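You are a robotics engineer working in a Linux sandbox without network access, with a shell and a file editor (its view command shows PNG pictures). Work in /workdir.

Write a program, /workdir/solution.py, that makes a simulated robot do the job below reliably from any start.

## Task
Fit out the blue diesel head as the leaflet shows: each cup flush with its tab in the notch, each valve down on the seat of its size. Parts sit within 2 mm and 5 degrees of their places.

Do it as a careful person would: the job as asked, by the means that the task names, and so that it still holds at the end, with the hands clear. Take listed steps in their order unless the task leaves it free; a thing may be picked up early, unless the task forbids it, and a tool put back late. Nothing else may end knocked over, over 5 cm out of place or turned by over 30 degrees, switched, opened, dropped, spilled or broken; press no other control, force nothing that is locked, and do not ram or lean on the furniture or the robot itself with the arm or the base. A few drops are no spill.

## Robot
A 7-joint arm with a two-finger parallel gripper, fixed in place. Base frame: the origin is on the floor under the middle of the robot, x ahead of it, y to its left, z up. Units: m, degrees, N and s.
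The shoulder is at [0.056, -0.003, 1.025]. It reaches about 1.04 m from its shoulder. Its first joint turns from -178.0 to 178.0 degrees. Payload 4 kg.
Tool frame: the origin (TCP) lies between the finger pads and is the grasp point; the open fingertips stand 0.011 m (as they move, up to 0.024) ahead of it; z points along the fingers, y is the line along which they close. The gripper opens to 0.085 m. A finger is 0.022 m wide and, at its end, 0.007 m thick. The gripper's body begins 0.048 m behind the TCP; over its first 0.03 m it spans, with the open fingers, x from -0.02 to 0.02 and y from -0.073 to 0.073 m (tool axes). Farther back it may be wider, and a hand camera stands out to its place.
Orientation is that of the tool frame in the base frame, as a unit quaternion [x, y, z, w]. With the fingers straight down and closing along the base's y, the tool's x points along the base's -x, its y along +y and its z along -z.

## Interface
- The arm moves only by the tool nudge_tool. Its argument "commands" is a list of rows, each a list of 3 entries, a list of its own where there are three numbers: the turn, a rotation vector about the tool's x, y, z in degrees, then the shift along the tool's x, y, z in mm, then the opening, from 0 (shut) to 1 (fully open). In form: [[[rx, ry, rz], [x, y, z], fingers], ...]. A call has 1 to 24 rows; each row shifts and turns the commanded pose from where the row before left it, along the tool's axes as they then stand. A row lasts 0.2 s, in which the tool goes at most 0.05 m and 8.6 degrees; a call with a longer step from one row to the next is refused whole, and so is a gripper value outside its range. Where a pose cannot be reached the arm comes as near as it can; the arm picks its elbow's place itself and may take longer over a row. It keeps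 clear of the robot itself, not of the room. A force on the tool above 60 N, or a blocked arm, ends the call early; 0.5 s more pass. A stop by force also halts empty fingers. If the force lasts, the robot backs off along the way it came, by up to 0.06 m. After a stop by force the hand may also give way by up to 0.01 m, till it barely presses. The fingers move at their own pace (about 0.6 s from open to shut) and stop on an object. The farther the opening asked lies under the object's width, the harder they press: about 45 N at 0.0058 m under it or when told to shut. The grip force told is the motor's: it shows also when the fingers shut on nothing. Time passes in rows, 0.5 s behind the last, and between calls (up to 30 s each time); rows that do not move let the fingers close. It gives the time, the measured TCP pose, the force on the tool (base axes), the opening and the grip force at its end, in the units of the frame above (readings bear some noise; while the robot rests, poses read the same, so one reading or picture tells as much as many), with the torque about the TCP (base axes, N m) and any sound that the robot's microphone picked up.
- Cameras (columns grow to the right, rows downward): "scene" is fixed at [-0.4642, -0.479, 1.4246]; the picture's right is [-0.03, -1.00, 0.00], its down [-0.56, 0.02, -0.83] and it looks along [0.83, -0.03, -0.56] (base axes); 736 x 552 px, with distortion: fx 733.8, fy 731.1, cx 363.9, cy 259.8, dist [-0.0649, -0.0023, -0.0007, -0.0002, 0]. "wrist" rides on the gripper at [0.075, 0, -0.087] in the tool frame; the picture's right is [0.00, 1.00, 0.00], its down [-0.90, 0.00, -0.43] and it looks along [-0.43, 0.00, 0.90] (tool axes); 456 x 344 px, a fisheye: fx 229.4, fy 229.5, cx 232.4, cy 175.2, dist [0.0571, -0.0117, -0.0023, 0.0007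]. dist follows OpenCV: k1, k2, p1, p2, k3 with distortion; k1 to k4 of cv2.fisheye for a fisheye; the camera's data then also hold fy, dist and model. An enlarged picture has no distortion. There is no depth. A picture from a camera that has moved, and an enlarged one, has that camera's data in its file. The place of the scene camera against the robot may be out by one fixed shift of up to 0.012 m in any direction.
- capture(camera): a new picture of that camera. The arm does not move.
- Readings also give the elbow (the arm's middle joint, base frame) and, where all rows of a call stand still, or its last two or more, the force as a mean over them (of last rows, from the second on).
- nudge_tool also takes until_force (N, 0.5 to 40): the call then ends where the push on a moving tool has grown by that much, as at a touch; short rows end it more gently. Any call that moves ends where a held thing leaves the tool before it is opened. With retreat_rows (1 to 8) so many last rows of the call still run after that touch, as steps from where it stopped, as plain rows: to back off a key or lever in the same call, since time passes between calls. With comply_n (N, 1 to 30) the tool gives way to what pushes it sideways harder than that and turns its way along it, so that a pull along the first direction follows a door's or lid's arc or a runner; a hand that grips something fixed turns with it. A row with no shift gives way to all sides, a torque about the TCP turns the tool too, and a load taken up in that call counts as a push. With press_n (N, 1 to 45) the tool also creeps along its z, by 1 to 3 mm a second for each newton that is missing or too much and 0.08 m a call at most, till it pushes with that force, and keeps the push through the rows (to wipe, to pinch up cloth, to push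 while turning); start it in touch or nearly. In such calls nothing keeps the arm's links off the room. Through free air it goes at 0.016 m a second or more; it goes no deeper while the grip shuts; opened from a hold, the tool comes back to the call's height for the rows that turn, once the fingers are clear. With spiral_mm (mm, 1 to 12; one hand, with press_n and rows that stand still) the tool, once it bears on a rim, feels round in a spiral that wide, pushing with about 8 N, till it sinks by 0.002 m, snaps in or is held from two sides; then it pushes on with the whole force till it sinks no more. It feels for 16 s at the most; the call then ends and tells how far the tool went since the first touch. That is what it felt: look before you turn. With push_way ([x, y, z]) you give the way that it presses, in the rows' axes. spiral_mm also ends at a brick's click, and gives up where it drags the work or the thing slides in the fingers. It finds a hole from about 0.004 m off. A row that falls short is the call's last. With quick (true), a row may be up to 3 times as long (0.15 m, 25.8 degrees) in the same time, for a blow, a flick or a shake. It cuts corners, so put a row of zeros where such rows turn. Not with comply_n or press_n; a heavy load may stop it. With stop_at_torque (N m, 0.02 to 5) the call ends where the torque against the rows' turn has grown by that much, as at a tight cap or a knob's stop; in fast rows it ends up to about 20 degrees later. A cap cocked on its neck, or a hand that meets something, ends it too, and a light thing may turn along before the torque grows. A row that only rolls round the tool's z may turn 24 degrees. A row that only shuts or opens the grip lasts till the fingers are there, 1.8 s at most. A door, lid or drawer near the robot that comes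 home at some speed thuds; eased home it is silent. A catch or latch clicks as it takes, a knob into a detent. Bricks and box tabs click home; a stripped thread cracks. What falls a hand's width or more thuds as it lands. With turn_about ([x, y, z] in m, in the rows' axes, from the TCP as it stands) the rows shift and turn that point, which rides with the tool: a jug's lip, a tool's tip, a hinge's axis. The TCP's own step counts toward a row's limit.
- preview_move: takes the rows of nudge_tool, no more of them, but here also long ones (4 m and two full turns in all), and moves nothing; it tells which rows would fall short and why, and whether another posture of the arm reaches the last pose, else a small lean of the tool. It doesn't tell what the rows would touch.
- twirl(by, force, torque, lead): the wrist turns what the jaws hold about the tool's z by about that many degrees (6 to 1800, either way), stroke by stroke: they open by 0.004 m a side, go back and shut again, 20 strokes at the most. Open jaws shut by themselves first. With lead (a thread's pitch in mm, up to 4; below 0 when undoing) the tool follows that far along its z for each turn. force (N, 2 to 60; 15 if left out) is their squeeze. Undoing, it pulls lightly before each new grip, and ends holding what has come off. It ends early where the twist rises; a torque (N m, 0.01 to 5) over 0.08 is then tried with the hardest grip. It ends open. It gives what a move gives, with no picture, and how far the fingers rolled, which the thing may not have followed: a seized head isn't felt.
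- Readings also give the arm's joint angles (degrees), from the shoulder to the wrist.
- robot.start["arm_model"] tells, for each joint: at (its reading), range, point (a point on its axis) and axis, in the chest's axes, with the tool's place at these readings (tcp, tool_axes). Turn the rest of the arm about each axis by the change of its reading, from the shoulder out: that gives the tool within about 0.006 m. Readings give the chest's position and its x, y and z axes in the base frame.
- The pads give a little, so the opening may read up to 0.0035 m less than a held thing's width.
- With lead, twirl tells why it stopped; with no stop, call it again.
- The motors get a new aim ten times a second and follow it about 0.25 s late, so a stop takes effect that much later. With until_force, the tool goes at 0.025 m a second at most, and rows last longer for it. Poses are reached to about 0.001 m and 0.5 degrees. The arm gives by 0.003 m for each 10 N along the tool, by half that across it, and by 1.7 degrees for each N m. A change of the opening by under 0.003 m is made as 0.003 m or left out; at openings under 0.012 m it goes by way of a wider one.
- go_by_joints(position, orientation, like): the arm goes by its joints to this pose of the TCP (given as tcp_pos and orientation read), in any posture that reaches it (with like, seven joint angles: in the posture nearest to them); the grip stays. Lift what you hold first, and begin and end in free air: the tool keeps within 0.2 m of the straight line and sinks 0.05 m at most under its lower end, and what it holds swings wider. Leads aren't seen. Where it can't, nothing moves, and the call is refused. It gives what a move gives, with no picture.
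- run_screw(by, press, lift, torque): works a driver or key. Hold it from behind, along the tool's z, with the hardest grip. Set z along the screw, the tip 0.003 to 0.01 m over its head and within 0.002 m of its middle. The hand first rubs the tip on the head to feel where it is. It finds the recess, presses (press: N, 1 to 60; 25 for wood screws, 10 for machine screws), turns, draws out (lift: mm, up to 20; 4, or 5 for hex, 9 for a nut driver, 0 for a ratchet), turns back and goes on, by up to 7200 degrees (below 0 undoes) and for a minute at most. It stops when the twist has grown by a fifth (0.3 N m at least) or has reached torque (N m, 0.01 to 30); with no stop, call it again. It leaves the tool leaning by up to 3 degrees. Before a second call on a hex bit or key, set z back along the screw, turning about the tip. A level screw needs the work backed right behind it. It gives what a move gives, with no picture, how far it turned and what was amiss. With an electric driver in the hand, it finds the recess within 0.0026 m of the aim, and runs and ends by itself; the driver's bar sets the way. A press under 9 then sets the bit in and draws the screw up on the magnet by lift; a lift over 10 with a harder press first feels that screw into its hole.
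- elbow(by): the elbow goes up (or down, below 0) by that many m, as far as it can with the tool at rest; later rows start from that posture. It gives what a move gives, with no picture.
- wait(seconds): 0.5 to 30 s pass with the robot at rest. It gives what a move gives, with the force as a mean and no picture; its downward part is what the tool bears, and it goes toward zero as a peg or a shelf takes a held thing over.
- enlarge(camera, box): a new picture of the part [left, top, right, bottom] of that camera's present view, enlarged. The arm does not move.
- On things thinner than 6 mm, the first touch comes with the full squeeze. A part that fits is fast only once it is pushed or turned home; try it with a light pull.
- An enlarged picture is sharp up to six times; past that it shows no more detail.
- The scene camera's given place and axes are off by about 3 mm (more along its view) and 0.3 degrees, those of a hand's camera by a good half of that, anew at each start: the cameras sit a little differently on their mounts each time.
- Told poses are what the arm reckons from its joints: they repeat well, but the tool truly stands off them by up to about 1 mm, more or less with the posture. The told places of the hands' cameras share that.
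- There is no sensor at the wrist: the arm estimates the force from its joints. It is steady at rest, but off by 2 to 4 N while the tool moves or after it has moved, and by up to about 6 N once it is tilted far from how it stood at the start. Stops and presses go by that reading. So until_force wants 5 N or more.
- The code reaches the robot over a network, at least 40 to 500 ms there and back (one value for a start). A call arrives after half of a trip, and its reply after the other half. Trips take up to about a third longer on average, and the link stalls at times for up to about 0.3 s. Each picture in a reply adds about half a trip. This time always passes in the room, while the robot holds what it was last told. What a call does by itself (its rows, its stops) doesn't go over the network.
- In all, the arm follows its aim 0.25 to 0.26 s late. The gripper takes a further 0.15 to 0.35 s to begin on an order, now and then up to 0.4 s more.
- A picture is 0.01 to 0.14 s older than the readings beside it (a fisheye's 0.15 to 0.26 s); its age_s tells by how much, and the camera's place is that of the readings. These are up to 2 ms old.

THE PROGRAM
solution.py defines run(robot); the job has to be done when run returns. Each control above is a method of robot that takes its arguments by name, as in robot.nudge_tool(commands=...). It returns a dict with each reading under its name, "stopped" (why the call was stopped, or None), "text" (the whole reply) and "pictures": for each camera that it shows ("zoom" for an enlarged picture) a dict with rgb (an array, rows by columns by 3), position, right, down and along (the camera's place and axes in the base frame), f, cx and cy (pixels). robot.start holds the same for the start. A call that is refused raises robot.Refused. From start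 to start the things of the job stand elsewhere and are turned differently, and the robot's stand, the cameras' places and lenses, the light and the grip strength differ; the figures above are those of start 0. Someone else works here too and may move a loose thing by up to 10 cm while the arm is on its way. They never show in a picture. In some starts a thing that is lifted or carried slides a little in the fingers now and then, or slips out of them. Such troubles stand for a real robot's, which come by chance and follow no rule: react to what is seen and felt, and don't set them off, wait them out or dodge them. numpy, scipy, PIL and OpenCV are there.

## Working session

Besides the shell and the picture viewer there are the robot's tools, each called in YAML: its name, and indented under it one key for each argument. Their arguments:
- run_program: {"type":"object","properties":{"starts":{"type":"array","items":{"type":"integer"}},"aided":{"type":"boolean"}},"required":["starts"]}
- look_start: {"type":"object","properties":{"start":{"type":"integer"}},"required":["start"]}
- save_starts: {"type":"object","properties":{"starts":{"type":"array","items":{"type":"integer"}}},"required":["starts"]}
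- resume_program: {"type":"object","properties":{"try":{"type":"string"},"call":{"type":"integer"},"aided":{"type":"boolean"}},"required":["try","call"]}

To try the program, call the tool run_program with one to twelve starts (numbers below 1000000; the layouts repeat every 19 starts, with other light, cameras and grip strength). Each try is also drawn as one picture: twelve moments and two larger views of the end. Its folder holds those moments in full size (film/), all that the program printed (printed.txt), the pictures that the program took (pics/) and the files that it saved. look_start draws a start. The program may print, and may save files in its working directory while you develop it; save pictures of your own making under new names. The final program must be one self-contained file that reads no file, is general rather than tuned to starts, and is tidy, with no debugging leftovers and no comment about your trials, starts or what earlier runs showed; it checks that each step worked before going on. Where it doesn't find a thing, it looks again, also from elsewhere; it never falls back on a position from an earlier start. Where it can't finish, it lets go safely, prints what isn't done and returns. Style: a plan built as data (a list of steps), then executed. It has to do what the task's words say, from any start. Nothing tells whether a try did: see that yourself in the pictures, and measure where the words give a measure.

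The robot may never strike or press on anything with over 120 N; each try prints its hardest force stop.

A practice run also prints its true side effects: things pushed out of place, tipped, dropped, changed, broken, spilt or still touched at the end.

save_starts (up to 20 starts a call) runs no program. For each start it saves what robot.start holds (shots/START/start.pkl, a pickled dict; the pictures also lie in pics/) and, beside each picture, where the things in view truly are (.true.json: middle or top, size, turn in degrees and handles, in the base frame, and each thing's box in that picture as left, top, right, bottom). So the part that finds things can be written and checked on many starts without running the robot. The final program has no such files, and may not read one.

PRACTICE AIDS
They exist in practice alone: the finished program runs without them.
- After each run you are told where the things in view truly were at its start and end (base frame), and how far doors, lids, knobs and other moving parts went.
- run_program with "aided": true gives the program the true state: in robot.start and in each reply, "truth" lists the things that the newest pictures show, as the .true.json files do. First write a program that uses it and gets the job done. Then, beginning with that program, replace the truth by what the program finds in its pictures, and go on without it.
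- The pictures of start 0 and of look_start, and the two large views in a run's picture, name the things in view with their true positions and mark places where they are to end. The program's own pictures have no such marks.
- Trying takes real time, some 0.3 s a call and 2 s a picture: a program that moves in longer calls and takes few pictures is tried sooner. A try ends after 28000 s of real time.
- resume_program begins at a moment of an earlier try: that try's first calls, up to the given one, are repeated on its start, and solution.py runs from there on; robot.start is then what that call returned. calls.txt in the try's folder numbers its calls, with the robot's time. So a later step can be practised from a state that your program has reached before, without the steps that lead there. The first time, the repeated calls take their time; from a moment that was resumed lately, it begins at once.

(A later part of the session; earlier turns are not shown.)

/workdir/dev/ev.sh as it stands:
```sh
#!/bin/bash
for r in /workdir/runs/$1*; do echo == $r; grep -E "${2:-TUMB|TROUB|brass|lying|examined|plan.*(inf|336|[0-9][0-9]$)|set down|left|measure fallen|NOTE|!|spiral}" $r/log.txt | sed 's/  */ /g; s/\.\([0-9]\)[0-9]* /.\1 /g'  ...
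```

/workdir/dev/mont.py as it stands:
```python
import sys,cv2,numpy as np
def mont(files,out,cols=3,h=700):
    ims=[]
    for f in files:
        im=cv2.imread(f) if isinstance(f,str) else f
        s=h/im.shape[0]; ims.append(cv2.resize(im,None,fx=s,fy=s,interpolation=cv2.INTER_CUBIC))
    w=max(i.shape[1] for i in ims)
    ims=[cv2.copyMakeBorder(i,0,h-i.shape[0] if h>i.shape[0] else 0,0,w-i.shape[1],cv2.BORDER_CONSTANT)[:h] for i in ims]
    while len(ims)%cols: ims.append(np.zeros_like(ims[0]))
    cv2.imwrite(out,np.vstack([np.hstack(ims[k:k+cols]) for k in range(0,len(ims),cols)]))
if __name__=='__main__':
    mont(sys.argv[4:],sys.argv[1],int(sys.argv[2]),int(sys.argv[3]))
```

```bash
cd /workdir && cat src/c_head.py src/d_parts.py src/d_room.py
```

```text
# ---------------------------------------------------------------- the head

def deck_pattern(x, y):
    holes = DRILLINGS + [(c, POCKET_Y, POCKET_RADIUS) for c in CYLINDERS] + [
        (c + kind.place[0], SEAT_Y, kind.radius - 4 * MM) for c in CYLINDERS for kind in (LARGE, SMALL)]
    solid = np.ones(x.shape)
    for hole_x, hole_y, radius in holes:
        solid[np.hypot(x - hole_x, y - hole_y) < radius] = 0
    return solid, 1.0 * ((np.abs(x) < DECK_HALF[0] - 5 * MM) & (np.abs(y) < DECK_HALF[1] - 2 * MM))


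def deck_outline():
    x, y = DECK_HALF
    parts = [arc(hole_x, hole_y, 0, radius - 0.12 * MM, 12 + int(radius / MM) * 2, 1)
             for hole_x, hole_y, radius in DRILLINGS]
    parts += [arc(c, POCKET_Y, 0, POCKET_RADIUS - 0.1 * MM, 24, 0, 115, 425) for c in CYLINDERS]
    parts += [line((-0.9 * x, s * y, 0), (0.9 * x, s * y, 0), 30) for s in (-1, 1)]
    parts += [line((s * x, -0.75 * y, 0), (s * x, 0.75 * y, 0), 12) for s in (-1, 1)]
    return np.vstack(parts)


def spot_head(view, middle, half, yaws):
    """The head's rough pose from the pattern of its holes, and the score of that match."""
    chart = Chart(view, middle, half, 2.5 * MM if half > 0.3 else 1.5 * MM)
    score, yaw = chart.match(brightness(chart.rgb), deck_pattern, 0.15, yaws, 0.08)
    cell = np.unravel_index(np.argmax(score), score.shape)
    return level(chart.points[cell], yaw[cell]), score[cell]


# ---------------------------------------------------------------- the parts in pictures

def cup_pattern(x, y):
    brass = (np.hypot(x, y) < CUP.radius) | ((x > 0) & (x < TAB_END) & (np.abs(y) < TAB_HALF))
    slot = np.hypot(x - SLOT_X, np.maximum(np.abs(y) - SLOT_HALF, 0)) < SLOT_RADIUS
    return 1.0 * (brass & ~slot), np.where(np.hypot(x, y) < 11 * MM, 3.0, np.hypot(x, y) < 20 * MM)


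def facing(frame, eye):
    """The bearing of the eye in a part's frame."""
    return bearing(carry(inverse(frame), eye))


def slot_outline():
    near, far = SLOT_X + SLOT_RADIUS, SLOT_X - SLOT_RADIUS
    return np.vstack([arc(SLOT_X, SLOT_HALF, 0, 0.98 * SLOT_RADIUS, 10, 1, 0, 180),
                      arc(SLOT_X, -SLOT_HALF, 0, 0.98 * SLOT_RADIUS, 10, 1, 180, 360),
                      line((near, -SLOT_HALF, 0), (near, SLOT_HALF, 0), 6, 1),
                      line((far, SLOT_HALF, 0), (far, -SLOT_HALF, 0), 6, 1)])


def top_outline(kind, frame, eye):
    """The edges of a part's top as the eye sees them."""
    if kind is CUP:
        return np.vstack([arc(0, 0, 0, CUP.face, 70, 0, 14, 346), slot_outline()]
                         + [line((15 * MM, y, 0), (17.8 * MM, y, 0), 6) for y in (-TAB_HALF, TAB_HALF)])
    front = facing(frame, eye)
    return np.vstack([arc(0, 0, 0, kind.face, 80),
                      arc(0, 0, -RIM_HEIGHT, kind.radius, 20, 0, front - 60, front + 60)])


def foot_outline(kind, frame, eye):
    """The edges of a part's lower end; a valve's, with its groove, is dark against the deck."""
    front, end = facing(frame, eye), -kind.length
    if kind is CUP:
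        return arc(0, 0, end + CHAMFER, kind.face, 40, 0, front - 65, front + 65)
    left, right = (heading(front + s * 88) * STEM_RADIUS + UP * end for s in (1, -1))
    return np.vstack([
        line(left + UP * 8 * MM, left + UP * 22 * MM, 10, 1),
        line(right + UP * 22 * MM, right + UP * 8 * MM, 10, 1),
        arc(0, 0, end + 0.4 * MM, STEM_RADIUS, 20, 1, front - 85, front + 85),
        arc(0, 0, end + 4.5 * MM, STEM_RADIUS, 14, -1, front - 70, front + 70),
        arc(0, 0, end + 5.2 * MM, 2.5 * MM, 10, 1, front - 60, front + 60)])


def hull_of(kind, frame, margin):
    """Points round a part's top and round its lower end."""
    foot = kind.radius if kind is CUP else STEM_RADIUS
    return carry(frame, np.vstack([arc(0, 0, 0, kind.radius + margin, 12)[:, :3],
                                   arc(0, 0, -kind.length, foot + margin, 12)[:, :3]]))


def ring_score(chart, radius):
    """For each cell: how much of a circle round it runs along edges."""
    root = np.sqrt(chart.rgb + 4)
    layers = cv2.GaussianBlur(np.dstack([root.mean(axis=2), root[..., 0] - root[..., 2]]), (0, 0), 0.7)
    down, right = np.gradient(layers, axis=(0, 1))
    norm = cv2.erode(chart.seen, np.ones((3, 3))) / (np.sum(right ** 2 + down ** 2, axis=2) + 0.2 ** 2)
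    x, y = chart.grid(radius + 4 * chart.cell)
    ring = np.exp(-0.5 * ((np.hypot(x, y) - radius) / (0.6 * chart.cell)) ** 2)
    wave = ring / ring.sum() * np.exp(2j * np.arctan2(y, x))
    return (cv2.filter2D(np.sum(right ** 2 - down ** 2, axis=2) * norm, -1, wave.real)
            + cv2.filter2D(np.sum(2 * right * down, axis=2) * norm, -1, wave.imag))


def spot_parts(view, kind, middle, half, least):
    """Likely upright parts with their tops at the height of `middle`, the likeliest first."""
    chart = Chart(view, middle, half + 25 * MM, float(np.clip(view.pixel_size(middle), 0.7 * MM, 1.4 * MM)))
    if kind is CUP:
        brass = np.sqrt(chart.rgb + 4) @ np.array([0.5, 1.0, -1.0], np.float32)
        score, yaw = chart.match(brass, cup_pattern, 20 * MM, np.arange(0, 360, 10), 0.4, 0.8)
        score[cv2.blur(warmth(chart.rgb), (9, 9)) < 0.1] = 0
    else:
        score = ring_score(chart, kind.face)
        score[cv2.blur(warmth(chart.rgb), (13, 13)) > 0.22] = 0
        yaw = 0 * score
    return [(level(chart.points[cell], yaw[cell]), score[cell]) for cell in chart.peaks(score, least, 15 * MM)]


# ---------------------------------------------------------------- parts that have fallen

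def unhidden(outline, frame, eye):
    """The part of an outline that the cup's own body does not hide."""
    points = outline[:, None, :3]
    rays = points + unit(carry(inverse(frame), eye) - points) * np.array([1.5, 3, 6, 10, 15, 22])[:, None] * MM
    inside = ((np.hypot(rays[..., 0], rays[..., 1]) < CUP.radius - 0.5 * MM)
              & (np.abs(rays[..., 2] + CUP.length / 2) < CUP.length / 2 - 0.4 * MM))
    return outline[~inside.any(axis=1)]


def body_outline(kind, frame, eye):
    """The edges of a part's round body as the eye sees them, however it lies."""
    front = facing(frame, eye)
    radius, start, count = (CUP.radius, 2 * MM, 8) if kind is CUP else (STEM_RADIUS, 22 * MM, 30)
    sides = [line(side - UP * start, side - UP * (kind.length - 2 * MM), count)
             for side in (heading(front + s * 88) * radius for s in (1, -1))]
    if kind is not CUP:
        return np.vstack(sides + [arc(0, 0, -RIM_HEIGHT / 2, kind.radius, 40), arc(0, 0, -kind.length, radius, 8)])
    rims = [arc(0, 0, z, CUP.face, 36) for z in (0, CHAMFER - CUP.length)]
    if carry(inverse(frame), eye)[2] < -CUP.length:
        rims.append(arc(0, 0, -CUP.length, CUP.face - CHAMFER, 24))
    aslant = abs(unit(eye - frame[:3, 3]) @ frame[:3, 2]) < 0.95
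    return unhidden(np.vstack(rims + sides * int(aslant)), frame, eye)


def tab_outline(frame, eye):
    """The edges of a cup's tab and slot that the eye can see."""
    sides, ends = (-TAB_HALF, TAB_HALF), (0, -TAB_HEIGHT)
    edges = [line((14.5 * MM, y, z), (TAB_END, y, z), 4) for y in sides for z in ends]
    edges += [line((TAB_END, -TAB_HALF, z), (TAB_END, TAB_HALF, z), 4) for z in ends]
    edges += [line((TAB_END, y, 0), (TAB_END, y, -TAB_HEIGHT), 4) for y in sides]
    return unhidden(np.vstack(edges + [slot_outline()[::2]]), frame, eye)


def tab_evidence(view, frame):
    """How much speaks for a cup's tab and slot being where this frame has them."""
    outline = tab_outline(frame, view.eye)
    if not len(outline):
        return 0.0
    pixels = view.project(carry(frame, outline[None, :, :3]))
    shown = view.sample(view.free, pixels, cv2.INTER_NEAREST).sum()
    return edge_scores(view, outline, [frame], 0.6 * MM)[0] * max(shown, 0.7 * len(outline)) - 0.3 * shown


def centred(kind):
    """A part's frame as seen from its middle."""
    return pose(UP * kind.length / 2)


def middle_of(kind, frame):
    return carry(frame, -UP * kind.length / 2)


def lying(kind):
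    """The pose of a part on its side, x up, with its middle over the origin."""
    thin = kind.radius if kind is CUP else STEM_RADIUS
    slope = np.degrees(np.arctan2(kind.radius - thin, kind.length))
    return pose(UP * (kind.radius + thin) / 2) @ turn("y", slope - 90) @ centred(kind)


def as_seen(kind, view, frame):
    """A part's pose, shifted to suit one picture: each has its own share of the arm's errors."""
    return fit_outline([(view, body_outline(kind, frame, view.eye))], frame, (1, 1, 1, 0, 0, 0), 1.2 * MM)[0]


def fit_body(kind, views, guesses, shifts):
    """Of these guesses, each tried at these shifts, the pose that suits all views best, with its score."""
    def scores(view, frame, trials, step):
        return edge_scores(view, body_outline(kind, frame, view.eye), trials, step)

    trials = [trial_moves(shifts) @ guess for guess in guesses]
    rough = [sum(scores(view, guess, some, 1.6 * MM) for view in views) for guess, some in zip(guesses, trials)]
    found = []
    for best in np.argsort([-some.max() for some in rough])[:3]:
        frame = trials[best][np.argmax(rough[best])]
        for reach in (2.5 * MM, 1.2 * MM):
            sights = [(view, body_outline(kind, frame, view.eye)) for view in views]
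            frame, _ = fit_outline(sights, frame, (2, 2, 2, 6, 6, 0), reach)
        found.append((frame, np.median([scores(view, frame, [as_seen(kind, view, frame)], 0.6 * MM) for view in views])))
    return max(found, key=lambda pair: pair[1])


def fit_fallen_cup(views, middle, floor):
    """The pose of a cup near that point, however it lies on a floor at that height, with its score."""
    def body_at(tilts, height, rises):
        ways = [level(np.r_[middle[:2], floor + height], yaw) @ turn("y", tilt) @ centred(CUP) for tilt in tilts
                for yaw in np.linspace(0, 360, int(30 * np.sin(np.radians(tilt))) + 1, endpoint=False)]
        return fit_body(CUP, views, ways, dict(x=(-10, 10, 2), y=(-10, 10, 2), z=rises))

    body, score = max(body_at([0], CUP.length / 2, (-1, 1, 2)), body_at([90], CUP.radius, (-1, 1, 2)),
                      key=lambda pair: pair[1])
    if score < 0.7:
        body, score = max((body, score), body_at(span(0, 90, 15), CUP.radius, (-3, 12, 3)), key=lambda pair: pair[1])
    trials = []
    for end in (body, body @ pose(-UP * CUP.length) @ turn("x", 180)):
        seen = [as_seen(CUP, view, end) for view in views]
        for roll in (turn("z", angle) for angle in range(0, 360, 3)):
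            evidence = sum(tab_evidence(view, frame @ roll) for view, frame in zip(views, seen))
            sunk = carry(end @ roll, (TAB_END, 0, 0))[2] < floor - 3 * MM
            trials.append((evidence - 100 * sunk, end @ roll))
    log("evidence", [round(float(max(t[0] for t in part))) for part in (trials[:120], trials[120:])])
    return max(trials, key=lambda pair: pair[0])[1], score


# ---------------------------------------------------------------- the bench round the head

def over_deck(head, points, margin=0.0):
    return np.all(np.abs(carry(inverse(head), points)[..., :2]) < np.array(DECK_HALF) + margin, axis=-1)


def disc(radius, cell):
    steps = np.arange(-int(radius / cell), int(radius / cell) + 1) * cell
    return (np.hypot(*np.meshgrid(steps, steps)) <= radius + 1e-6).astype(np.uint8)


class Room:
    """What several pictures show round the head: upright parts, bare bench and other things."""

    CELL, HALF = 2.5 * MM, 0.45

    def __init__(self, head, views, kinds):
        self.head, self.views = head, views
        self.middle = carry(head, (-0.08, 0.05, -DECK_OVER_BENCH))
        self.bench = self.middle[2]
        self.casting = carry(head, corners(np.r_[-np.array(DECK_HALF), -DECK_OVER_BENCH], np.r_[DECK_HALF, 0]))
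        charts = self.charts(0.0, [self.casting])
        self.points = charts[0].points
        self.local = carry(inverse(head), self.points)
        before = (np.abs(self.local[..., 0]) < 0.25) & (np.abs(self.local[..., 1] - 0.15) < 0.06)
        self.blue = np.percentile(np.concatenate([warmth(c.rgb)[before & (c.seen > 0)] for c in charts]), 40)
        self.bare, _, self.top = self.footprints(charts)
        self.upright = {kind: self.spot_upright(kind) if kind in kinds else [] for kind in KINDS}

    def charts(self, height, hidden):
        return [Chart(view.without(hidden), self.middle + UP * height, self.HALF, self.CELL) for view in self.views]

    def cells(self, points):
        """Row and column of the map for each point."""
        cell = np.rint((points[..., :2] - self.points[0, 0, :2]) / self.CELL).astype(int)
        return tuple(np.clip(cell[..., k], 0, len(self.points) - 1) for k in (1, 0))

    def distances(self, point):
        return np.linalg.norm(self.points[..., :2] - point[:2], axis=-1)

    def footprints(self, charts):
        """Where some picture shows the bench itself, where all show something on it, and its extent."""
        bare = np.any([(c.seen > 0) & (warmth(c.rgb) < self.blue + 0.085) for c in charts], axis=0)
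        labels, _ = ndimage.label(ndimage.binary_opening(bare, iterations=2))
        widest = labels == np.argmax(np.bincount(labels.ravel())[1:]) + 1
        top = cv2.fillConvexPoly(np.zeros(bare.shape, np.uint8), cv2.convexHull(np.argwhere(widest)[:, ::-1].copy()), 1)
        seen = np.any([c.seen > 0 for c in charts], axis=0)
        return bare & (top > 0), ndimage.binary_opening(seen & ~bare & (top > 0)), top > 0

    # parts

    def spot_upright(self, kind):
        """The parts of a kind that stand on the bench or in their block, the surest first."""
        sighted = []
        for view in self.views:
            sighted += spot_parts(view, kind, np.r_[view.eye[:2], self.bench + kind.stands], 0.22,
                                  0.86 if kind is CUP else 0.62)
        found = []
        for frame, score in sorted(sighted, key=lambda pair: -pair[1]):
            top = frame[:3, 3]
            if (not self.bare[self.cells(top)] and not over_deck(self.head, top, 10 * MM)
                    and carry(inverse(self.head), top)[1] > -0.1
                    and all(np.linalg.norm(top - other[:3, 3]) > 24 * MM for other in found)):
                found.append(frame)
                log("upright", kind.name, desc(frame), score)
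        return found

    def spot_fallen_cups(self, seated):
        """The middles of things of a cup's size that are not known cups, the likeliest first."""
        known = [hull_of(CUP, frame, 3 * MM) for frame in self.upright[CUP] + seated]
        x, y = np.meshgrid(*[span(-30 * MM, 30 * MM, self.CELL)] * 2)
        inner, ring = np.hypot(x, y) < 10 * MM, np.abs(np.hypot(x, y) - 25 * MM) < 4 * MM
        found = []
        for height, hidden, tint in ((0, [self.casting], 0.05), (DECK_OVER_BENCH, [], 0.18)):
            charts = self.charts(height + 11 * MM, known + hidden)
            seen = np.array([chart.seen > 0 for chart in charts])
            warm = np.clip((warmth(np.array([chart.rgb for chart in charts])) - self.blue - tint) / 0.12, 0, 1)
            warm = ndimage.gaussian_filter(np.where(seen.any(axis=0), np.where(seen, warm, 1).min(axis=0), 0.6), 1)
            score = cv2.filter2D(warm, -1, inner / inner.sum() - ring / ring.sum())
            score *= self.top & seen.any(axis=0) & (self.local[..., 1] > -0.15)
            score *= over_deck(self.head, self.points) == (height > 0)
            found += [(score[cell] - 0.8 * np.linalg.norm(self.local[cell][:2]), charts[0].points[cell])
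                      for cell in charts[0].peaks(score, 0.4, 20 * MM)]
        found.sort(key=lambda pair: -pair[0])
        log("brass", [(round(float(s), 2), (p * 1000).round().astype(int).tolist()) for s, p in found])
        return [point for _, point in found]

    def spot_fallen_valves(self, kind):
        """Rough poses of valves that lie on the bench, the likeliest first."""
        rest = lying(kind)

        def pattern(x, y):
            top = x - rest[0, 3]
            half = np.maximum(STEM_RADIUS, kind.radius - 1.5 * np.maximum(top - 3 * MM, 0))
            off = np.maximum(np.abs(y) - half, np.maximum(-top - 2 * MM, top - kind.length))
            return 1.0 * (off < 0), 1.0 * (off < 8 * MM)

        found = []
        for chart in self.charts(kind.radius / 2, [self.casting]):
            other = np.clip((warmth(chart.rgb) - self.blue) / 0.12, 0, 1)
            score, yaw = chart.match(other, pattern, 65 * MM, np.arange(0, 360, 5), 0.1, 0.8)
            score[(self.local[..., 1] < -0.1) | self.bare & (score < 0.7)] = 0
            found += [(score[cell], level(self.points[cell], yaw[cell]) @ rest) for cell in chart.peaks(score, 0.55, 40 * MM)]
        log("lying", [(round(float(s), 2), desc(f)) for s, f in found])
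        return [frame for _, frame in sorted(found, key=lambda pair: -pair[0])]


class Space:
    """How high the hand has to stay everywhere to take one part, and where it could leave it."""

    MARGINS = (2.5 * MM, 5 * MM, 7.5 * MM, 12.5 * MM)

    def __init__(self, room, kind, part):
        self.room, self.kind = room, kind
        middle = middle_of(kind, part)
        others = [(other, frame) for other in KINDS for frame in room.upright[other]
                  if np.linalg.norm(middle_of(other, frame) - middle) > 18 * MM]
        known = [(kind, part)] + [pair for pair in others if pair[0] is CUP]
        _, taken, _ = room.footprints(room.charts(0.0, [room.casting] + [hull_of(*pair, 5 * MM) for pair in known]))
        heights = taken * (LARGE.stands + 3 * MM)
        for frame in room.upright[LARGE] + room.upright[SMALL]:
            heights[taken & (room.distances(frame[:3, 3]) < 70 * MM)] = BLOCK_HEIGHT + 5 * MM
        heights[taken & over_deck(room.head, room.points, PLATE_RIM + 6 * MM)] = PLATE_HEIGHT
        heights[over_deck(room.head, room.points, PLATE_RIM)] = PLATE_HEIGHT
        for other, frame in others:
            near = room.distances(frame[:3, 3]) < other.radius + 1 * MM
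            heights[near] = np.maximum(heights[near], other.stands + 2 * MM)
        leaflet = np.clip(2.5 * (-0.09 - room.local[..., 1]), 0, 0.3)
        heights = np.maximum(heights, leaflet)
        heights[over_deck(room.head, room.points, 2 * MM)] = DECK_OVER_BENCH
        self.ceilings = [room.bench + cv2.dilate(heights, disc(margin, room.CELL)) for margin in self.MARGINS]
        clear = (room.bare | (room.distances(middle) < kind.length / 2 + 15 * MM)) & (heights == 0)
        self.open = ndimage.distance_transform_edt(clear) * room.CELL

    def crowding(self, points):
        """For each set of points: within how many of the MARGINS it comes to something."""
        cells = self.room.cells(points)
        return sum(np.any(points[..., 2] < ceiling[cells] + 1 * MM, axis=-1).astype(int) for ceiling in self.ceilings)

    def free_spots(self, shoulder):
        """A few places with room all round, near the robot and away from the bench's edge."""
        room, need = self.room, self.kind.length / 2 + 20 * MM
        merit = np.minimum(self.open, need + 50 * MM) - 0.15 * room.distances(shoulder)
        merit[(self.open < need) | (ndimage.distance_transform_edt(room.top) * room.CELL < 70 * MM)] = -np.inf
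        spots = []
        while len(spots) < 5 and np.isfinite(merit.max()):
            spots.append(room.points[np.unravel_index(np.argmax(merit), merit.shape)])
            merit[room.distances(spots[-1]) < 45 * MM] = -np.inf
        return spots
```

```bash
cd /workdir && cat src/[a-z]_*.py dev/exp_drop.py > solution.py && python3 -m py_compile solution.py && echo ok
```

```text
ok
```

run_program:
  starts: [5,2,3]
  aided: true

```text
start 5: the program ran to its end; ended at 350 s after 216 calls; force stops 0; side effects: none; picture: runs/020_start5/film.png
truly, at the start (base frame, m): large intake valve middle [0.298, -0.504, 0.795], turned -135.0 degrees; small exhaust valve middle [0.337, -0.466, 0.795], turned -135.0 degrees; precombustion cup middle [0.181, -0.573, 0.749], turned -88.0 degrees; large intake valve middle [0.299, -0.427, 0.795], turned -135.0 degrees; small exhaust valve middle [0.259, -0.543, 0.795], turned -135.0 degrees; precombustion cup middle [0.15, -0.621, 0.749], turned -157.0 degrees; large intake valve middle [0.221, -0.504, 0.795], turned -135.0 degrees; small exhaust valve middle [0.26, -0.466, 0.795], turned -135.0 degrees; precombustion cup middle [0.091, -0.636, 0.749], turned -38.0 degrees; valve block middle [0.279, -0.485, 0.76], turned -135.0 degrees
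truly, at the end (base frame, m): large intake valve middle [0.298, -0.504, 0.795], turned -135.0 degrees; small exhaust valve middle [0.337, -0.466, 0.795], turned -135.0 degrees; precombustion cup middle [0.248, -0.659, 0.846], turned -134.0 degrees; large intake valve middle [0.299, -0.427, 0.795], turned -135.0 degrees; small exhaust valve middle [0.259, -0.543, 0.795], turned -135.0 degrees; large intake valve middle [0.221, -0.504, 0.795], turned -135.0 degrees; small exhaust valve middle [0.26, -0.466, 0.795], turned -135.0 degrees; precombustion cup middle [0.305, -0.602, 0.846], turned -134.0 degrees; valve block middle [0.279, -0.485, 0.76], turned -135.0 degrees; leaflet middle [0.455, -0.743, 0.873], turned -136.0 degrees
cup: it is not where it was seen; trying again
Stopped at 'fit': no cup was found that the hand can take.
Not done: fit; tumble; fit; fit; fit; tumble; fit; fit; fit; check all nine places.

start 2: the program ran to its end; ended at 1954 s after 930 calls; force stops 0; side effects: none; picture: runs/020_start2/film.png
truly, at the start (base frame, m): large intake valve middle [0.36, -0.432, 0.795], turned -137.0 degrees; small exhaust valve middle [0.4, -0.395, 0.795], turned -137.0 degrees; precombustion cup middle [0.243, -0.532, 0.749], turned -79.0 degrees; large intake valve middle [0.363, -0.355, 0.795], turned -137.0 degrees; small exhaust valve middle [0.32, -0.47, 0.795], turned -137.0 degrees; precombustion cup middle [0.201, -0.573, 0.749], turned -130.0 degrees; large intake valve middle [0.283, -0.431, 0.795], turned -137.0 degrees; small exhaust valve middle [0.323, -0.393, 0.795], turned -137.0 degrees; precombustion cup middle [0.16, -0.739, 0.749], turned -80.0 degrees
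truly, at the end (base frame, m): large intake valve middle [0.29, -0.674, 0.806], turned -161.0 degrees; small exhaust valve middle [0.077, -0.676, 0.748], turned -119.0 degrees; precombustion cup middle [0.362, -0.545, 0.846], turned -137.0 degrees; large intake valve middle [0.403, -0.561, 0.806], turned -9.0 degrees; small exhaust valve middle [0.263, -0.702, 0.806], turned -167.0 degrees; precombustion cup middle [0.248, -0.659, 0.846], turned -133.0 degrees; large intake valve middle [0.347, -0.618, 0.806], turned -161.0 degrees; small exhaust valve middle [0.319, -0.645, 0.806], turned -151.0 degrees; precombustion cup middle [0.304, -0.602, 0.846], turned -131.0 degrees; stubby screwdriver middle [-0.074, -0.81, 0.756], turned -127.0 degrees; screw block middle [-0.014, -0.87, 0.747], turned -135.0 degrees; new gear middle [0.066, -0.903, 0.778], turned -135.0 degrees; gear block middle [0.043, -0.926, 0.755], turned -135.0 degrees; new gear middle [0.019, -0.95, 0.778], turned -135.0 degrees; cover screw middle [-0.111, -0.984, 0.8], turned -135.0 degrees; cover screw middle [-0.078, -1.016, 0.8], turned -135.0 degrees
large valve: it is not where it was seen; trying again
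large valve: it is not seen between the fingers; trying again
small valve: it is not seen between the fingers; trying again
small valve: it is not seen between the fingers; trying again
small valve: it is not seen between the fingers; trying again
small valve: it is not seen between the fingers; trying again
small valve: it is not seen between the fingers; trying again
small valve: it is not seen between the fingers; trying again
small valve: it is not seen between the fingers; trying again
small valve: it is not seen between the fingers; trying again
small valve: it is not seen between the fingers; trying again
small valve: it is not seen between the fingers; trying again
small valve: it is not seen between the fingers; trying again
small valve: it is not seen between the fingers; trying again
small valve: it is not seen between the fingers; trying again
small valve: it is not seen between the fingers; trying again
small valve: it is not seen between the fingers; trying again
Stopped at 'fit': the small valve could not be fitted.
Not done: fit; check all nine places.

start 3: the program ran to its end; ended at 1206 s after 621 calls; force stops 0; side effects: none; picture: runs/020_start3/film.png
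truly, at the start (base frame, m): large intake valve middle [0.325, -0.438, 0.795], turned -133.0 degrees; small exhaust valve middle [0.362, -0.397, 0.795], turned -133.0 degrees; precombustion cup middle [0.18, -0.526, 0.749], turned -81.0 degrees; large intake valve middle [0.323, -0.361, 0.795], turned -133.0 degrees; small exhaust valve middle [0.287, -0.478, 0.795], turned -133.0 degrees; precombustion cup middle [0.119, -0.568, 0.749], turned -144.0 degrees; large intake valve middle [0.248, -0.441, 0.795], turned -133.0 degrees; small exhaust valve middle [0.285, -0.401, 0.795], turned -133.0 degrees; precombustion cup middle [0.097, -0.677, 0.749], turned -42.0 degrees; valve block middle [0.305, -0.419, 0.76], turned -133.0 degrees
truly, at the end (base frame, m): large intake valve middle [0.29, -0.674, 0.806], turned -179.0 degrees; small exhaust valve middle [0.319, -0.645, 0.806], turned -149.0 degrees; precombustion cup middle [0.249, -0.658, 0.846], turned -135.0 degrees; large intake valve middle [0.404, -0.561, 0.806], turned -156.0 degrees; small exhaust valve middle [0.376, -0.589, 0.806], turned 30.0 degrees; precombustion cup middle [0.305, -0.602, 0.846], turned -132.0 degrees; large intake valve middle [0.347, -0.617, 0.806], turned -152.0 degrees; small exhaust valve middle [0.263, -0.702, 0.806], turned -150.0 degrees; precombustion cup middle [0.362, -0.545, 0.846], turned -136.0 degrees; leaflet middle [0.485, -0.724, 0.873], turned -136.0 degrees; valve block middle [0.305, -0.419, 0.76], turned -133.0 degrees
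large valve: it is not where it was seen; trying again
All cups and valves are fitted.
```

```bash
cd /workdir && dev/ev.sh 020_start5; tail -32 runs/020_start5/log.txt | cut -c1-230
```

```text
== /workdir/runs/020_start5
[33 62s] TUMBLED [ 112.3 -616.6 888.2] yaw 130.9 tilt 147.37
[39 70s] brass [(0.69, [208, -739, 751]), (0.55, [311, -401, 751]), (0.46, [201, -511, 751]), (0.45, [-52, -784, 751]), (0.44, [-79, -816, 751]), (0.42, [251, -566, 751]), (0.38, [366, -456, 751]), (0.3, [266, 
[43 83s] TROUBLE it is not where it was seen
[51 95s] brass [(0.69, [208, -739, 751]), (0.54, [311, -401, 751]), (0.46, [201, -511, 751]), (0.46, [-54, -784, 751]), (0.43, [-82, -816, 751]), (0.42, [251, -566, 751]), (0.38, [366, -456, 751]), (0.29, [266,
[88 150s] brass [(0.67, [208, -739, 751]), (0.53, [311, -401, 751]), (0.46, [201, -511, 751]), (0.45, [-52, -781, 751]), (0.44, [-79, -816, 751]), (0.42, [251, -564, 751]), (0.37, [366, -456, 751]), (0.29, [266
[133 218s] brass [(0.66, [211, -739, 751]), (0.51, [311, -404, 751]), (0.46, [201, -511, 751]), (0.44, [-52, -784, 751]), (0.43, [-79, -819, 751]), (0.41, [251, -566, 751]), (0.35, [368, -456, 751]), (0.28, [26
[142 229s] examined cup [ 209.5 -737.1 738.88] yaw -93.0 tilt 179.8 middle [ 209.5 -737.1 747.88] x [-0.0 -1. 0. ] 0.8 TRUE [0.21, -0.738, 0.749] yaw -109.0 tilt 180 top 0.758
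[142 229s] plan [ 209.5 -737.1 738.88] yaw -93.0 tilt 179.8 cost inf inf grip 0 lean 148.1 swing -152.3 420
[151 238s] examined cup [ 311.6 -407.0 738.34] yaw -126.0 tilt 176.1 middle [ 312.0 -406.5 747.32] x [-0.5 -0.8 0.07] 0.2 TRUE [0.299, -0.427, 0.795] yaw -135.0 tilt 0 top 0.844
[160 254s] examined cup [ 193.6 -517.6 750.61] yaw -44.1 tilt 90.1 middle [ 199.9 -511.2 750.62] x [ 0.5 -0.4 -0.71] 0.3 TRUE [0.221, -0.504, 0.795] yaw -135.0 tilt 0 top 0.844
[169 269s] examined cup [ -58.4 -780. 755.52] yaw -61.8 tilt 92.4 middle [ -50.4 -775.9 755.9 ] x [ 0.4 -0.7 -0.54] 0.3 TRUE [-0.074, -0.81, 0.756] yaw -127.0 tilt 0 top 0.773
[179 290s] brass [(0.67, [208, -739, 751]), (0.46, [-52, -781, 751]), (0.45, [301, -596, 866]), (0.43, [196, -511, 751]), (0.41, [-77, -814, 751]), (0.4, [316, -401, 751]), (0.33, [251, -816, 751]), (0.29, [26,
[188 304s] examined cup [ 209.9 -737.0 738.39] yaw -93.0 tilt 179.9 middle [ 209.9 -737.0 747.39] x [-0.0 -1. 0. ] 0.8 TRUE [0.21, -0.738, 0.749] yaw -109.0 tilt 180 top 0.758
[188 304s] plan [ 209.9 -737.0 738.39] yaw -93.0 tilt 179.9 cost inf inf grip 0 lean 148.0 swing -152.3 420
[197 316s] examined cup [ -59.2 -784.9 746.25] yaw -4.5 tilt 134.7 middle [ -55.3 -779.8 752.59] x [ 0.8 -0.0 -0.48] 0.3 TRUE [-0.074, -0.81, 0.756] yaw -127.0 tilt 0 top 0.773
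[206 328s] examined cup [ 303.2 -599.6 869.27] yaw 137.5 tilt 22.2 middle [ 306.1 -601.4 860.94] x [-0.6 0.6 -0.37] 0.4 TRUE [0.305, -0.602, 0.846] yaw -134.0 tilt 0 top 0.855
[215 342s] examined cup [ 190.8 -520.6 748.32] yaw -40.5 tilt 117.3 middle [ 196.5 -515.0 752.45] x [ 0.7 -0.6 -0.16] 0.4 TRUE [0.221, -0.504, 0.795] yaw -135.0 tilt 0 top 0.844
[133 218s] upright large valve [ 300.34 -427.56  844.17] yaw 0.00 tilt 0.00 0.943
[133 218s] upright large valve [ 298.78 -504.18  844.17] yaw 0.00 tilt 0.00 0.933
[133 218s] upright large valve [ 222.17 -504.18  844.17] yaw 0.00 tilt 0.00 0.885
[133 218s] upright small valve [ 260.66 -542.96  844.17] yaw 0.00 tilt 0.00 0.925
[133 218s] upright small valve [ 338.65 -465.87  844.17] yaw 0.00 tilt 0.00 0.893
[133 218s] upright small valve [ 260.8  -465.22  844.17] yaw 0.00 tilt 0.00 0.854
[133 218s] brass [(0.66, [211, -739, 751]), (0.51, [311, -404, 751]), (0.46, [201, -511, 751]), (0.44, [-52, -784, 751]), (0.43, [-79, -819, 751]), (0.41, [251, -566, 751]), (0.35, [368, -456, 751]), (0.28, [268, -441, 751]), (0.2
[142 229s] evidence [-9, 6]
[142 229s] examined cup [ 209.58 -737.16  738.88] yaw -93.00 tilt 179.81 middle [ 209.58 -737.13  747.88] x [-0.05 -1.    0.  ] 0.807 TRUE [0.21, -0.738, 0.749] yaw -109.0 tilt 180 top 0.758
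[142 229s] plan [ 209.58 -737.16  738.88] yaw -93.00 tilt 179.81 cost inf inf grip 0 lean 148.148 swing -152.320 420
[151 238s] evidence [-25, -5]
[151 238s] examined cup [ 311.69 -407.03  738.34] yaw -126.01 tilt 176.19 middle [ 312.02 -406.52  747.32] x [-0.59 -0.81  0.07] 0.263 TRUE [0.299, -0.427, 0.795] yaw -135.0 tilt 0 top 0.844
[160 254s] evidence [1, -18]
[160 254s] examined cup [ 193.63 -517.65  750.61] yaw -44.13 tilt 90.11 middle [ 199.91 -511.2   750.62] x [ 0.51 -0.49 -0.71] 0.370 TRUE [0.221, -0.504, 0.795] yaw -135.0 tilt 0 top 0.844
[169 269s] evidence [1, 4]
[169 269s] examined cup [ -58.44 -780.    755.52] yaw -61.84 tilt 92.43 middle [ -50.4  -775.98  755.9 ] x [ 0.4  -0.74 -0.54] 0.334 TRUE [-0.074, -0.81, 0.756] yaw -127.0 tilt 0 top 0.773
[179 290s] upright large valve [ 298.48 -504.14  844.17] yaw 0.00 tilt 0.00 0.951
[179 290s] upright large valve [ 300.04 -426.83  844.17] yaw 0.00 tilt 0.00 0.933
[179 290s] upright large valve [ 222.03 -504.14  844.17] yaw 0.00 tilt 0.00 0.896
[179 290s] upright small valve [ 259.43 -542.32  844.17] yaw 0.00 tilt 0.00 0.921
[179 290s] upright small valve [ 337.53 -465.1   844.17] yaw 0.00 tilt 0.00 0.903
[179 290s] upright small valve [ 261.76 -465.18  844.17] yaw 0.00 tilt 0.00 0.780
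[179 290s] brass [(0.67, [208, -739, 751]), (0.46, [-52, -781, 751]), (0.45, [301, -596, 866]), (0.43, [196, -511, 751]), (0.41, [-77, -814, 751]), (0.4, [316, -401, 751]), (0.33, [251, -816, 751]), (0.29, [26, -829, 751]), (0.28,
[188 304s] evidence [-9, 4]
[188 304s] examined cup [ 209.91 -737.07  738.39] yaw -93.00 tilt 179.93 middle [ 209.91 -737.06  747.39] x [-0.05 -1.    0.  ] 0.812 TRUE [0.21, -0.738, 0.749] yaw -109.0 tilt 180 top 0.758
[188 304s] plan [ 209.91 -737.07  738.39] yaw -93.00 tilt 179.93 cost inf inf grip 0 lean 148.070 swing -152.373 420
[197 316s] evidence [-14, -4]
[197 316s] examined cup [ -59.23 -784.93  746.25] yaw -4.55 tilt 134.76 middle [ -55.35 -779.86  752.59] x [ 0.87 -0.07 -0.48] 0.394 TRUE [-0.074, -0.81, 0.756] yaw -127.0 tilt 0 top 0.773
[206 328s] evidence [-14, -19]
[206 328s] examined cup [ 303.26 -599.61  869.27] yaw 137.58 tilt 22.29 middle [ 306.12 -601.47  860.94] x [-0.68  0.63 -0.37] 0.438 TRUE [0.305, -0.602, 0.846] yaw -134.0 tilt 0 top 0.855
[215 342s] evidence [-5, 7]
[215 342s] examined cup [ 190.83 -520.63  748.32] yaw -40.59 tilt 117.32 middle [ 196.54 -515.02  752.45] x [ 0.75 -0.64 -0.16] 0.444 TRUE [0.221, -0.504, 0.795] yaw -135.0 tilt 0 top 0.844
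```

View /workdir/runs/020_start5/film.png

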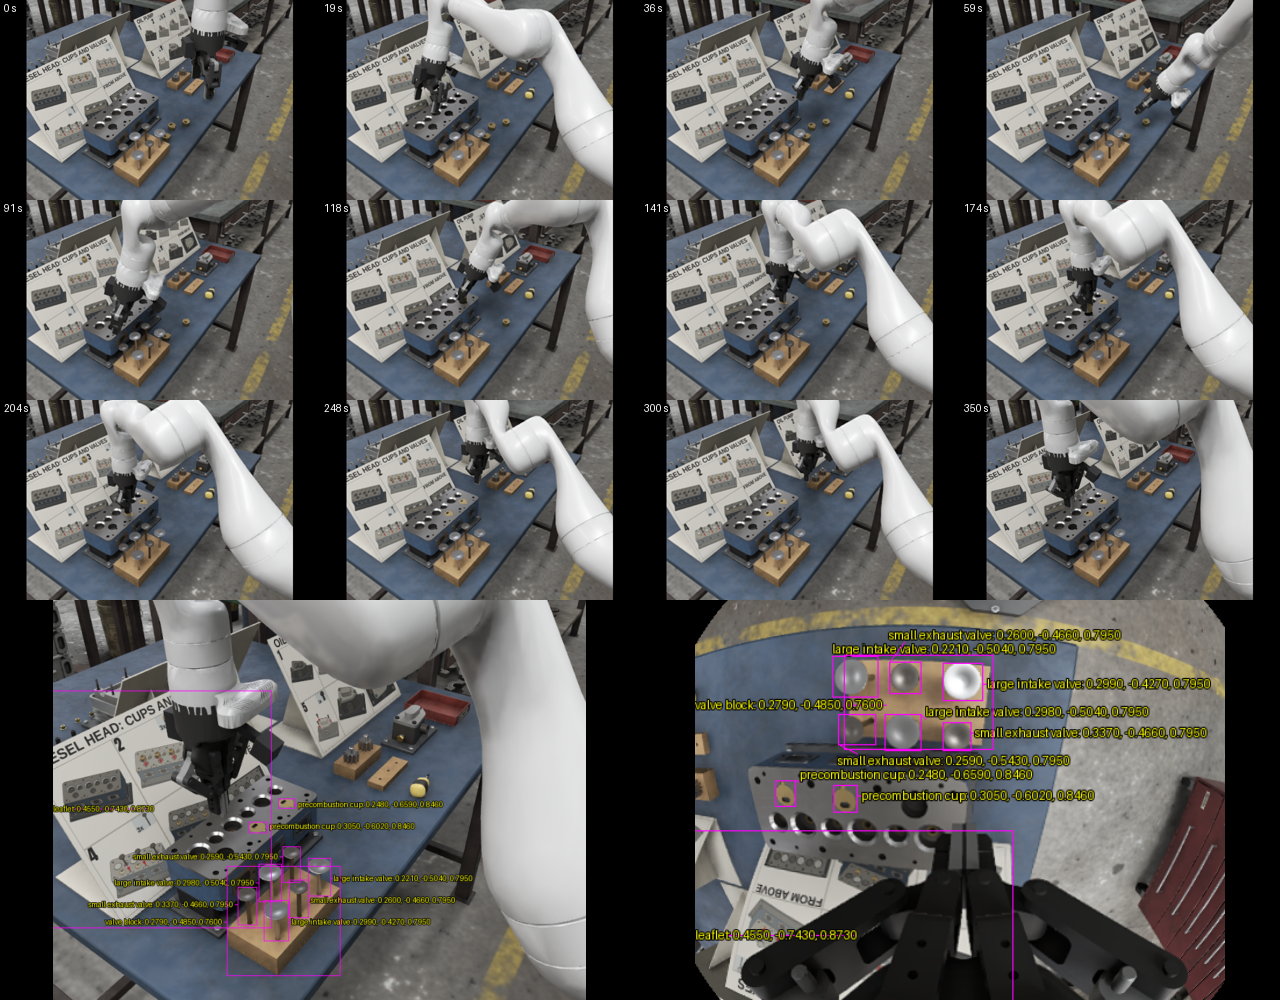

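```bash
cd /workdir && grep -n -B9 "not seen between" runs/020_start2/log.txt | sed 's/  */ /g' | cut -c1-220 | head -50; cat dev/pics.py dev/t49.py
```

```text
205-[369 771s] set down [ 158.29 -523.1 757.75] yaw 1.78 tilt 81.66 for [ 157.33 -521.47 757.91] yaw 0.00 tilt 81.58 [1.6, 1.8, -0.2] 0.007 TRUE [0.209, -0.523, 0.751] yaw 171.0 tilt 81 top 0.776
206-[372 776s] left TRUE [0.209, -0.52, 0.751] yaw -123.0 tilt 81 top 0.779
207-[378 784s] upright small valve [ 318.92 -471.48 843.99] yaw 0.00 tilt 0.00 0.921
208-[378 784s] upright small valve [ 322.2 -393.67 843.99] yaw 0.00 tilt 0.00 0.771
209-[378 784s] lying [(0.73, '[ 164.83 -521.47 757.91] yaw 0.00 tilt 81.58'), (0.76, '[ 162.33 -521.47 757.91] yaw 0.00 tilt 81.58'), (0.7, '[ 170.02 -517.24 757.91] yaw -5.00 tilt 81.58')]
210-[387 802s] examined large valve [ 158.36 -518.94 756.18] yaw -0.16 tilt 80.14 middle [ 206.6 -520.81 747.79] x [ 0.17 -0. 0.99] 0.572 TRUE [0.209, -0.52, 0.751] yaw -123.0 tilt 81 top 0.779
211-[387 802s] plan [ 158.36 -518.94 756.18] yaw -0.16 tilt 80.14 cost 31.451 31.451 grip 5 lean 44.136 swing 101.518 0
212-[390 814s] measure fallen large valve [-0.37 -1.93 -0. ] 0.648
213-[394 820s] top in hand [ 3.81 -0.44 -0. 0. 0. 0. ] 0.221
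214:[394 820s] TROUBLE it is not seen between the fingers
--
272-[535 1100s] measure fallen small valve [-0.1 0.21 -0. ] 0.724
273-[538 1105s] gripped 0.007 [0.8, 1.2, -1.5] [34.2 0.29 13.06] [ 38.51 -596.86 754.38] TRUE [0.069, -0.636, 0.749] yaw -146.0 tilt 84 top 0.773
274-[542 1119s] set down [ 32.12 -646.47 754.42] yaw -30.25 tilt 83.87 for [ 31.11 -647.11 753.96] yaw -30.00 tilt 83.88 [2.1, 1.7, -0.5] 0.007 TRUE [0.075, -0.671, 0.749] yaw -123.0 tilt 84 top 0.773
275-[545 1123s] left TRUE [0.074, -0.673, 0.748] yaw -125.0 tilt 84 top 0.773
276-[551 1134s] lying [(0.89, '[ 29.15 -653.38 753.96] yaw -25.00 tilt 83.88'), (0.85, '[ 31.11 -649.61 753.96] yaw -30.00 tilt 83.88')]
277-[560 1151s] examined small valve [ 30.56 -649.3 752.56] yaw -28.00 tilt 83.85 middle [ 73.13 -672.99 747.31] x [ 0.09 -0.05 0.99] 0.851 TRUE [0.074, -0.673, 0.748] yaw -125.0 tilt 84 top 0.773
278-[560 1151s] plan [ 30.56 -649.3 752.56] yaw -28.00 tilt 83.85 cost 31.169 31.169 grip 5 lean 47.850 swing 85.108 0
279-[563 1163s] measure fallen small valve [-0.15 0.34 0. ] 0.783
280-[567 1168s] top in hand [ 2.86 0.06 -0. -0. 0. -0. ] 0.263
281:[567 1168s] TROUBLE it is not seen between the fingers
282-[576 1188s] lying [(0.88, '[ 29.15 -653.38 753.96] yaw -25.00 tilt 83.88'), (0.84, '[ 29.15 -653.38 753.96] yaw -25.00 tilt 83.88')]
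283-[585 1205s] examined small valve [ 30.6 -650.03 752.28] yaw -25.93 tilt 84.04 middle [ 73.65 -672.88 747.19] x [ 0.09 -0.05 0.99] 0.864 TRUE [0.075, -0.672, 0.748] yaw -124.0 tilt 84 top 0.773
284-[585 1205s] plan [ 30.6 -650.03 752.28] yaw -25.93 tilt 84.04 cost 31.290 31.290 grip 5 lean 48.039 swing 86.329 0
285-[588 1217s] measure fallen small valve [0.37 0.19 0. ] 0.778
286-[592 1222s] top in hand [ 2.03 -0.35 -0. 0. 0. 0. ] 0.264
287:[592 1222s] TROUBLE it is not seen between the fingers
288-[601 1242s] lying [(0.89, '[ 29.15 -653.38 753.96] yaw -25.00 tilt 83.88'), (0.83, '[ 29.15 -653.38 753.96] yaw -25.00 tilt 83.88')]
289-[610 1259s] examined small valve [ 30.49 -650.28 752.35] yaw -28.01 tilt 84.17 middle [ 73.61 -673.01 747.37] x [ 0.09 -0.05 0.99] 0.869 TRUE [0.075, -0.672, 0.748] yaw -124.0 tilt 84 top 0.773
290-[610 1259s] plan [ 30.49 -650.28 752.35] yaw -28.01 tilt 84.17 cost 31.178 31.178 grip 5 lean 48.174 swing 86.520 0
291-[613 1271s] measure fallen small valve [-0.12 0.53 0. ] 0.805
292-[617 1276s] top in hand [ 3.25 -0.11 -0. 0. -0. -0. ] 0.267
293:[617 1276s] TROUBLE it is not seen between the fingers
294-[626 1296s] lying [(0.87, '[ 29.15 -653.38 753.96] yaw -25.00 tilt 83.88'), (0.87, '[ 29.15 -653.38 753.96] yaw -25.00 tilt 83.88')]
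295-[635 1313s] examined small valve [ 29.92 -650.23 754.17] yaw -27.99 tilt 83.61 middle [ 73.09 -672.76 748.72] x [ 0.1 -0.05 0.99] 0.861 TRUE [0.075, -0.673, 0.748] yaw -123.0 tilt 84 top 0.773
296-[635 1313s] plan [ 29.92 -650.23 754.17] yaw -27.99 tilt 83.61 cost 31.143 31.143 grip 5 lean 47.613 swing 86.608 0
297-[638 1325s] measure fallen small valve [ 0.19 -0.14 0. ] 0.807
298-[644 1333s] top in hand [ 2.74 0.26 -0. -0. 0. 0. ] 0.259
299:[644 1333s] TROUBLE it is not seen between the fingers
300-[653 1352s] lying [(0.83, '[ 31.65 -655.88 753.96] yaw -25.00 tilt 83.88'), (0.88, '[ 29.15 -653.38 753.96] yaw -25.00 tilt 83.88')]
301-[662 1371s] examined small valve [ 30.15 -651.32 752.05] yaw -27.96 tilt 83.48 middle [ 73.52 -673.44 746.49] x [ 0.1 -0.05 0.99] 0.850 TRUE [0.075, -0.673, 0.748] yaw -123.0 tilt 84 top 0.773
302-[662 1371s] plan [ 30.15 -651.32 752.05] yaw -27.96 tilt 83.48 cost 31.183 31.183 grip 5 lean 47.475 swing 87.038 0
303-[665 1383s] measure fallen small valve [0.17 0.08 0. ] 0.768
304-[669 1388s] top in hand [ 3.23 -0.83 -0. 0. 0. 0. ] 0.228
305:[669 1388s] TROUBLE it is not seen between the fingers
306-[678 1407s] lying [(0.87, '[ 27.52 -659.8 753.96] yaw -20.00 tilt 83.88'), (0.89, '[ 29.15 -653.38 753.96] yaw -25.00 tilt 83.88')]
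307-[687 1426s] examined small valve [ 29.97 -652.11 752.74] yaw -25.99 tilt 84.06 middle [ 73.6 -673.84 747.67] x [ 0.09 -0.05 0.99] 0.854 TRUE [0.075, -0.674, 0.748] yaw -122.0 tilt 84 top 0.773
308-[687 1426s] plan [ 29.97 -652.11 752.74] yaw -25.99 tilt 84.06 cost 31.225 31.225 grip 5 lean 48.060 swing 87.807 0
309-[690 1439s] measure fallen small valve [-0.05 0.1 0. ] 0.793
310-[695 1445s] top in hand [ 2.54 0.84 -0. -0. 0. 0. ] 0.280
from lib import *
C=calls(sys.argv[1]); ims=[]
for n in sys.argv[4:]:
    im=np.clip(255*(pic(C[int(n)][2])['rgb']/255.)**0.8,0,255).astype(np.uint8)[:,:,::-1].copy(); cv2.putText(im,n,(5,20),0,0.7,(0,255,0),2); ims.append(im)
mont(ims,'/workdir/pics/a.jpg',int(sys.argv[2]),int(sys.argv[3]))
from t42 import *
def crop(v,p,pts,S=260,R=.017):
    u=v.project(p); r=np.abs(v.project(p+corners((-R,)*3,(R,)*3))-u).max()
    k=S/2/r
    M=np.float32([[k,0,S/2-u[0]*k],[0,k,S/2-u[1]*k]])
    im=cv2.warpAffine(v.rgb[:,:,::-1].astype(np.uint8),M,(S,S),flags=cv2.INTER_CUBIC)
    for q,col in pts:
        for x,y in (v.project(q)-u)*k+S/2: cv2.circle(im,(int(x*16),int(y*16)),14,col,-1,cv2.LINE_AA,4)
    return im
if __name__=='__main__':
    C,hand,head,views=load('018_start5',[97,100,103])
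    part,score=fit_fallen_cup(views,np.array([0.148,-0.554,0.751]),0.74)
    a=np.hstack([crop(v,middle_of(CUP,part),[(carry(part,tab_outline(part,v.eye)[:,:3]),(0,0,255))],450) for v in views])
    C,hand,head,views=load('018_start4',[271,274,277])
    guess=level((0.1205,-0.651,0.74),145)@lying(LARGE); middle=middle_of(LARGE,guess)
    guesses = [level(middle, yaw) @ pose(-middle) @ guess for yaw in span(-6, 6, 2)]
    part, score = fit_body(LARGE, views, guesses, dict(x=(-8, 8, 2), y=(-8, 8, 2), z=(-2, 8, 2))); print(desc(part),score)
    b=np.hstack([crop(v,middle_of(LARGE,part),[(carry(part,body_outline(LARGE,part,v.eye)[:,:3]),(0,0,255))],450,0.04) for v in views])
    cv2.imwrite('/workdir/pics/a.jpg',np.vstack([a,b]))
```

```bash
cd /workdir/dev && sed -n 1,60p lib.py; grep -n "^\[56[3-9]\|^\[39[0-9]" ../runs/020_start2/log.txt | cut -c1-200;  sed -n 563,570p ../runs/020_start2/calls.txt | cut -c1-150; python3 pics.py 020_start2 2 600 563 567 390 394 2>&1 | tail -3
```

```text
import glob, pickle, json, sys, time
sys.path.insert(0,'/workdir/dev')
from mont import mont
_src=''.join(open(f).read() for f in sorted(glob.glob('/workdir/src/[a-y]_*.py')))
exec(compile(_src,'src','exec'),globals())
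def log(*a): print(*[('%.3f' % x if isinstance(x, (float, np.floating)) else x) for x in a])
def truth(*a): return ''
np.set_printoptions(precision=4,suppress=True,linewidth=160)
def draw(view,items,k=2):
    im=cv2.resize(np.clip(255*(view.rgb/255)**0.8,0,255).astype(np.uint8),None,fx=k,fy=k,interpolation=cv2.INTER_CUBIC)
    m=cv2.resize(view.free,None,fx=k,fy=k,interpolation=cv2.INTER_NEAREST)
    cs,_=cv2.findContours(1-m,cv2.RETR_LIST,cv2.CHAIN_APPROX_SIMPLE); cv2.drawContours(im,cs,-1,(0,255,255),1)
    for pts,col in items:
        for u,v in (view.project(pts)+0.5)*k-0.5:
            if abs(u)<1e4 and abs(v)<1e4: cv2.circle(im,(int(u*16),int(v*16)),16,col,-1,cv2.LINE_AA,4)
    return im[:,:,::-1].copy()
def desc(T): return '%s yaw %.2f tilt %.2f'%(np.round(T[:3,3]*1000,2),bearing(T[:3,0]),tilt_of(T))
def calls(run):
    d=glob.glob(f'/workdir/runs/{run}*')[0]; out=[]
    with open(d+'/calls.pkl','rb') as f:
        while True:
            try: n,name,kw,r=pickle.load(f)
            except Exception: break
            out.append((name,kw,r))
    return out
def pic(r,k=None):
    p=r['pictures'][k] if k else list(r['pictures'].values())[-1]
    return dict(p,rgb=cv2.imdecode(p['rgb'],1))
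def toolpose(C,n):
    while 'tcp_pos' not in C[n][2]: n-=1
    r=C[n][2]; return pose(r['tcp_pos'],Rotation.from_quat(r['orientation']).as_matrix())
import re
def campose(C,n):
    cam=inverse(toolpose(C,0))@View(pic(C[0][2],'wrist')).told
    p=list(C[n][2]['pictures'].values())[-1]
    u,_,vt=np.linalg.svd(np.array([p[k] for k in ('right','down','along')],float).T)
    return pose(p['position'],u@vt)@inverse(cam)
def logof(run): return open(glob.glob(f'/workdir/runs/{run}*')[0]+'/log.txt').read().split('\n')
def nums(s): return np.array([float(x) for x in re.findall(r'-?\d+\.\d*(?:e-?\d+)?|-?\d+',s)])
def setup(run):
    """calls, mount, head"""
    C=calls(run); L=logof(run)
    m=nums([l for l in L if '] mount' in l][0].split('mount')[1]); rise=nums([l for l in L if '] felt' in l][0].split('felt')[1])[0]*MM
    cam=inverse(toolpose(C,0))@View(pic(C[0][2],'wrist')).told
    mount=inverse(cam)@pose((0,0,-rise))@cam@twist(np.r_[m[:3]*MM,np.radians(m[3:6])])
    return C,mount,level(m[6:9]*MM+UP*rise,m[9])
212:[390 814s] measure fallen large valve [-0.37 -1.93 -0.  ] 0.648
213:[394 820s] top in hand [ 3.81 -0.44 -0.    0.    0.    0.  ] 0.221
214:[394 820s] TROUBLE it is not seen between the fingers
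279:[563 1163s] measure fallen small valve [-0.15  0.34  0.  ] 0.783
280:[567 1168s] top in hand [ 2.86  0.06 -0.   -0.    0.   -0.  ] 0.263
281:[567 1168s] TROUBLE it is not seen between the fingers
563 1163.1 s enlarge
564 1164.5 s nudge_tool
565 1166.8 s nudge_tool
566 1168.2 s nudge_tool
567 1168.5 s enlarge
568 1170.0 s nudge_tool
569 1171.6 s nudge_tool
570 1177.2 s nudge_tool
```

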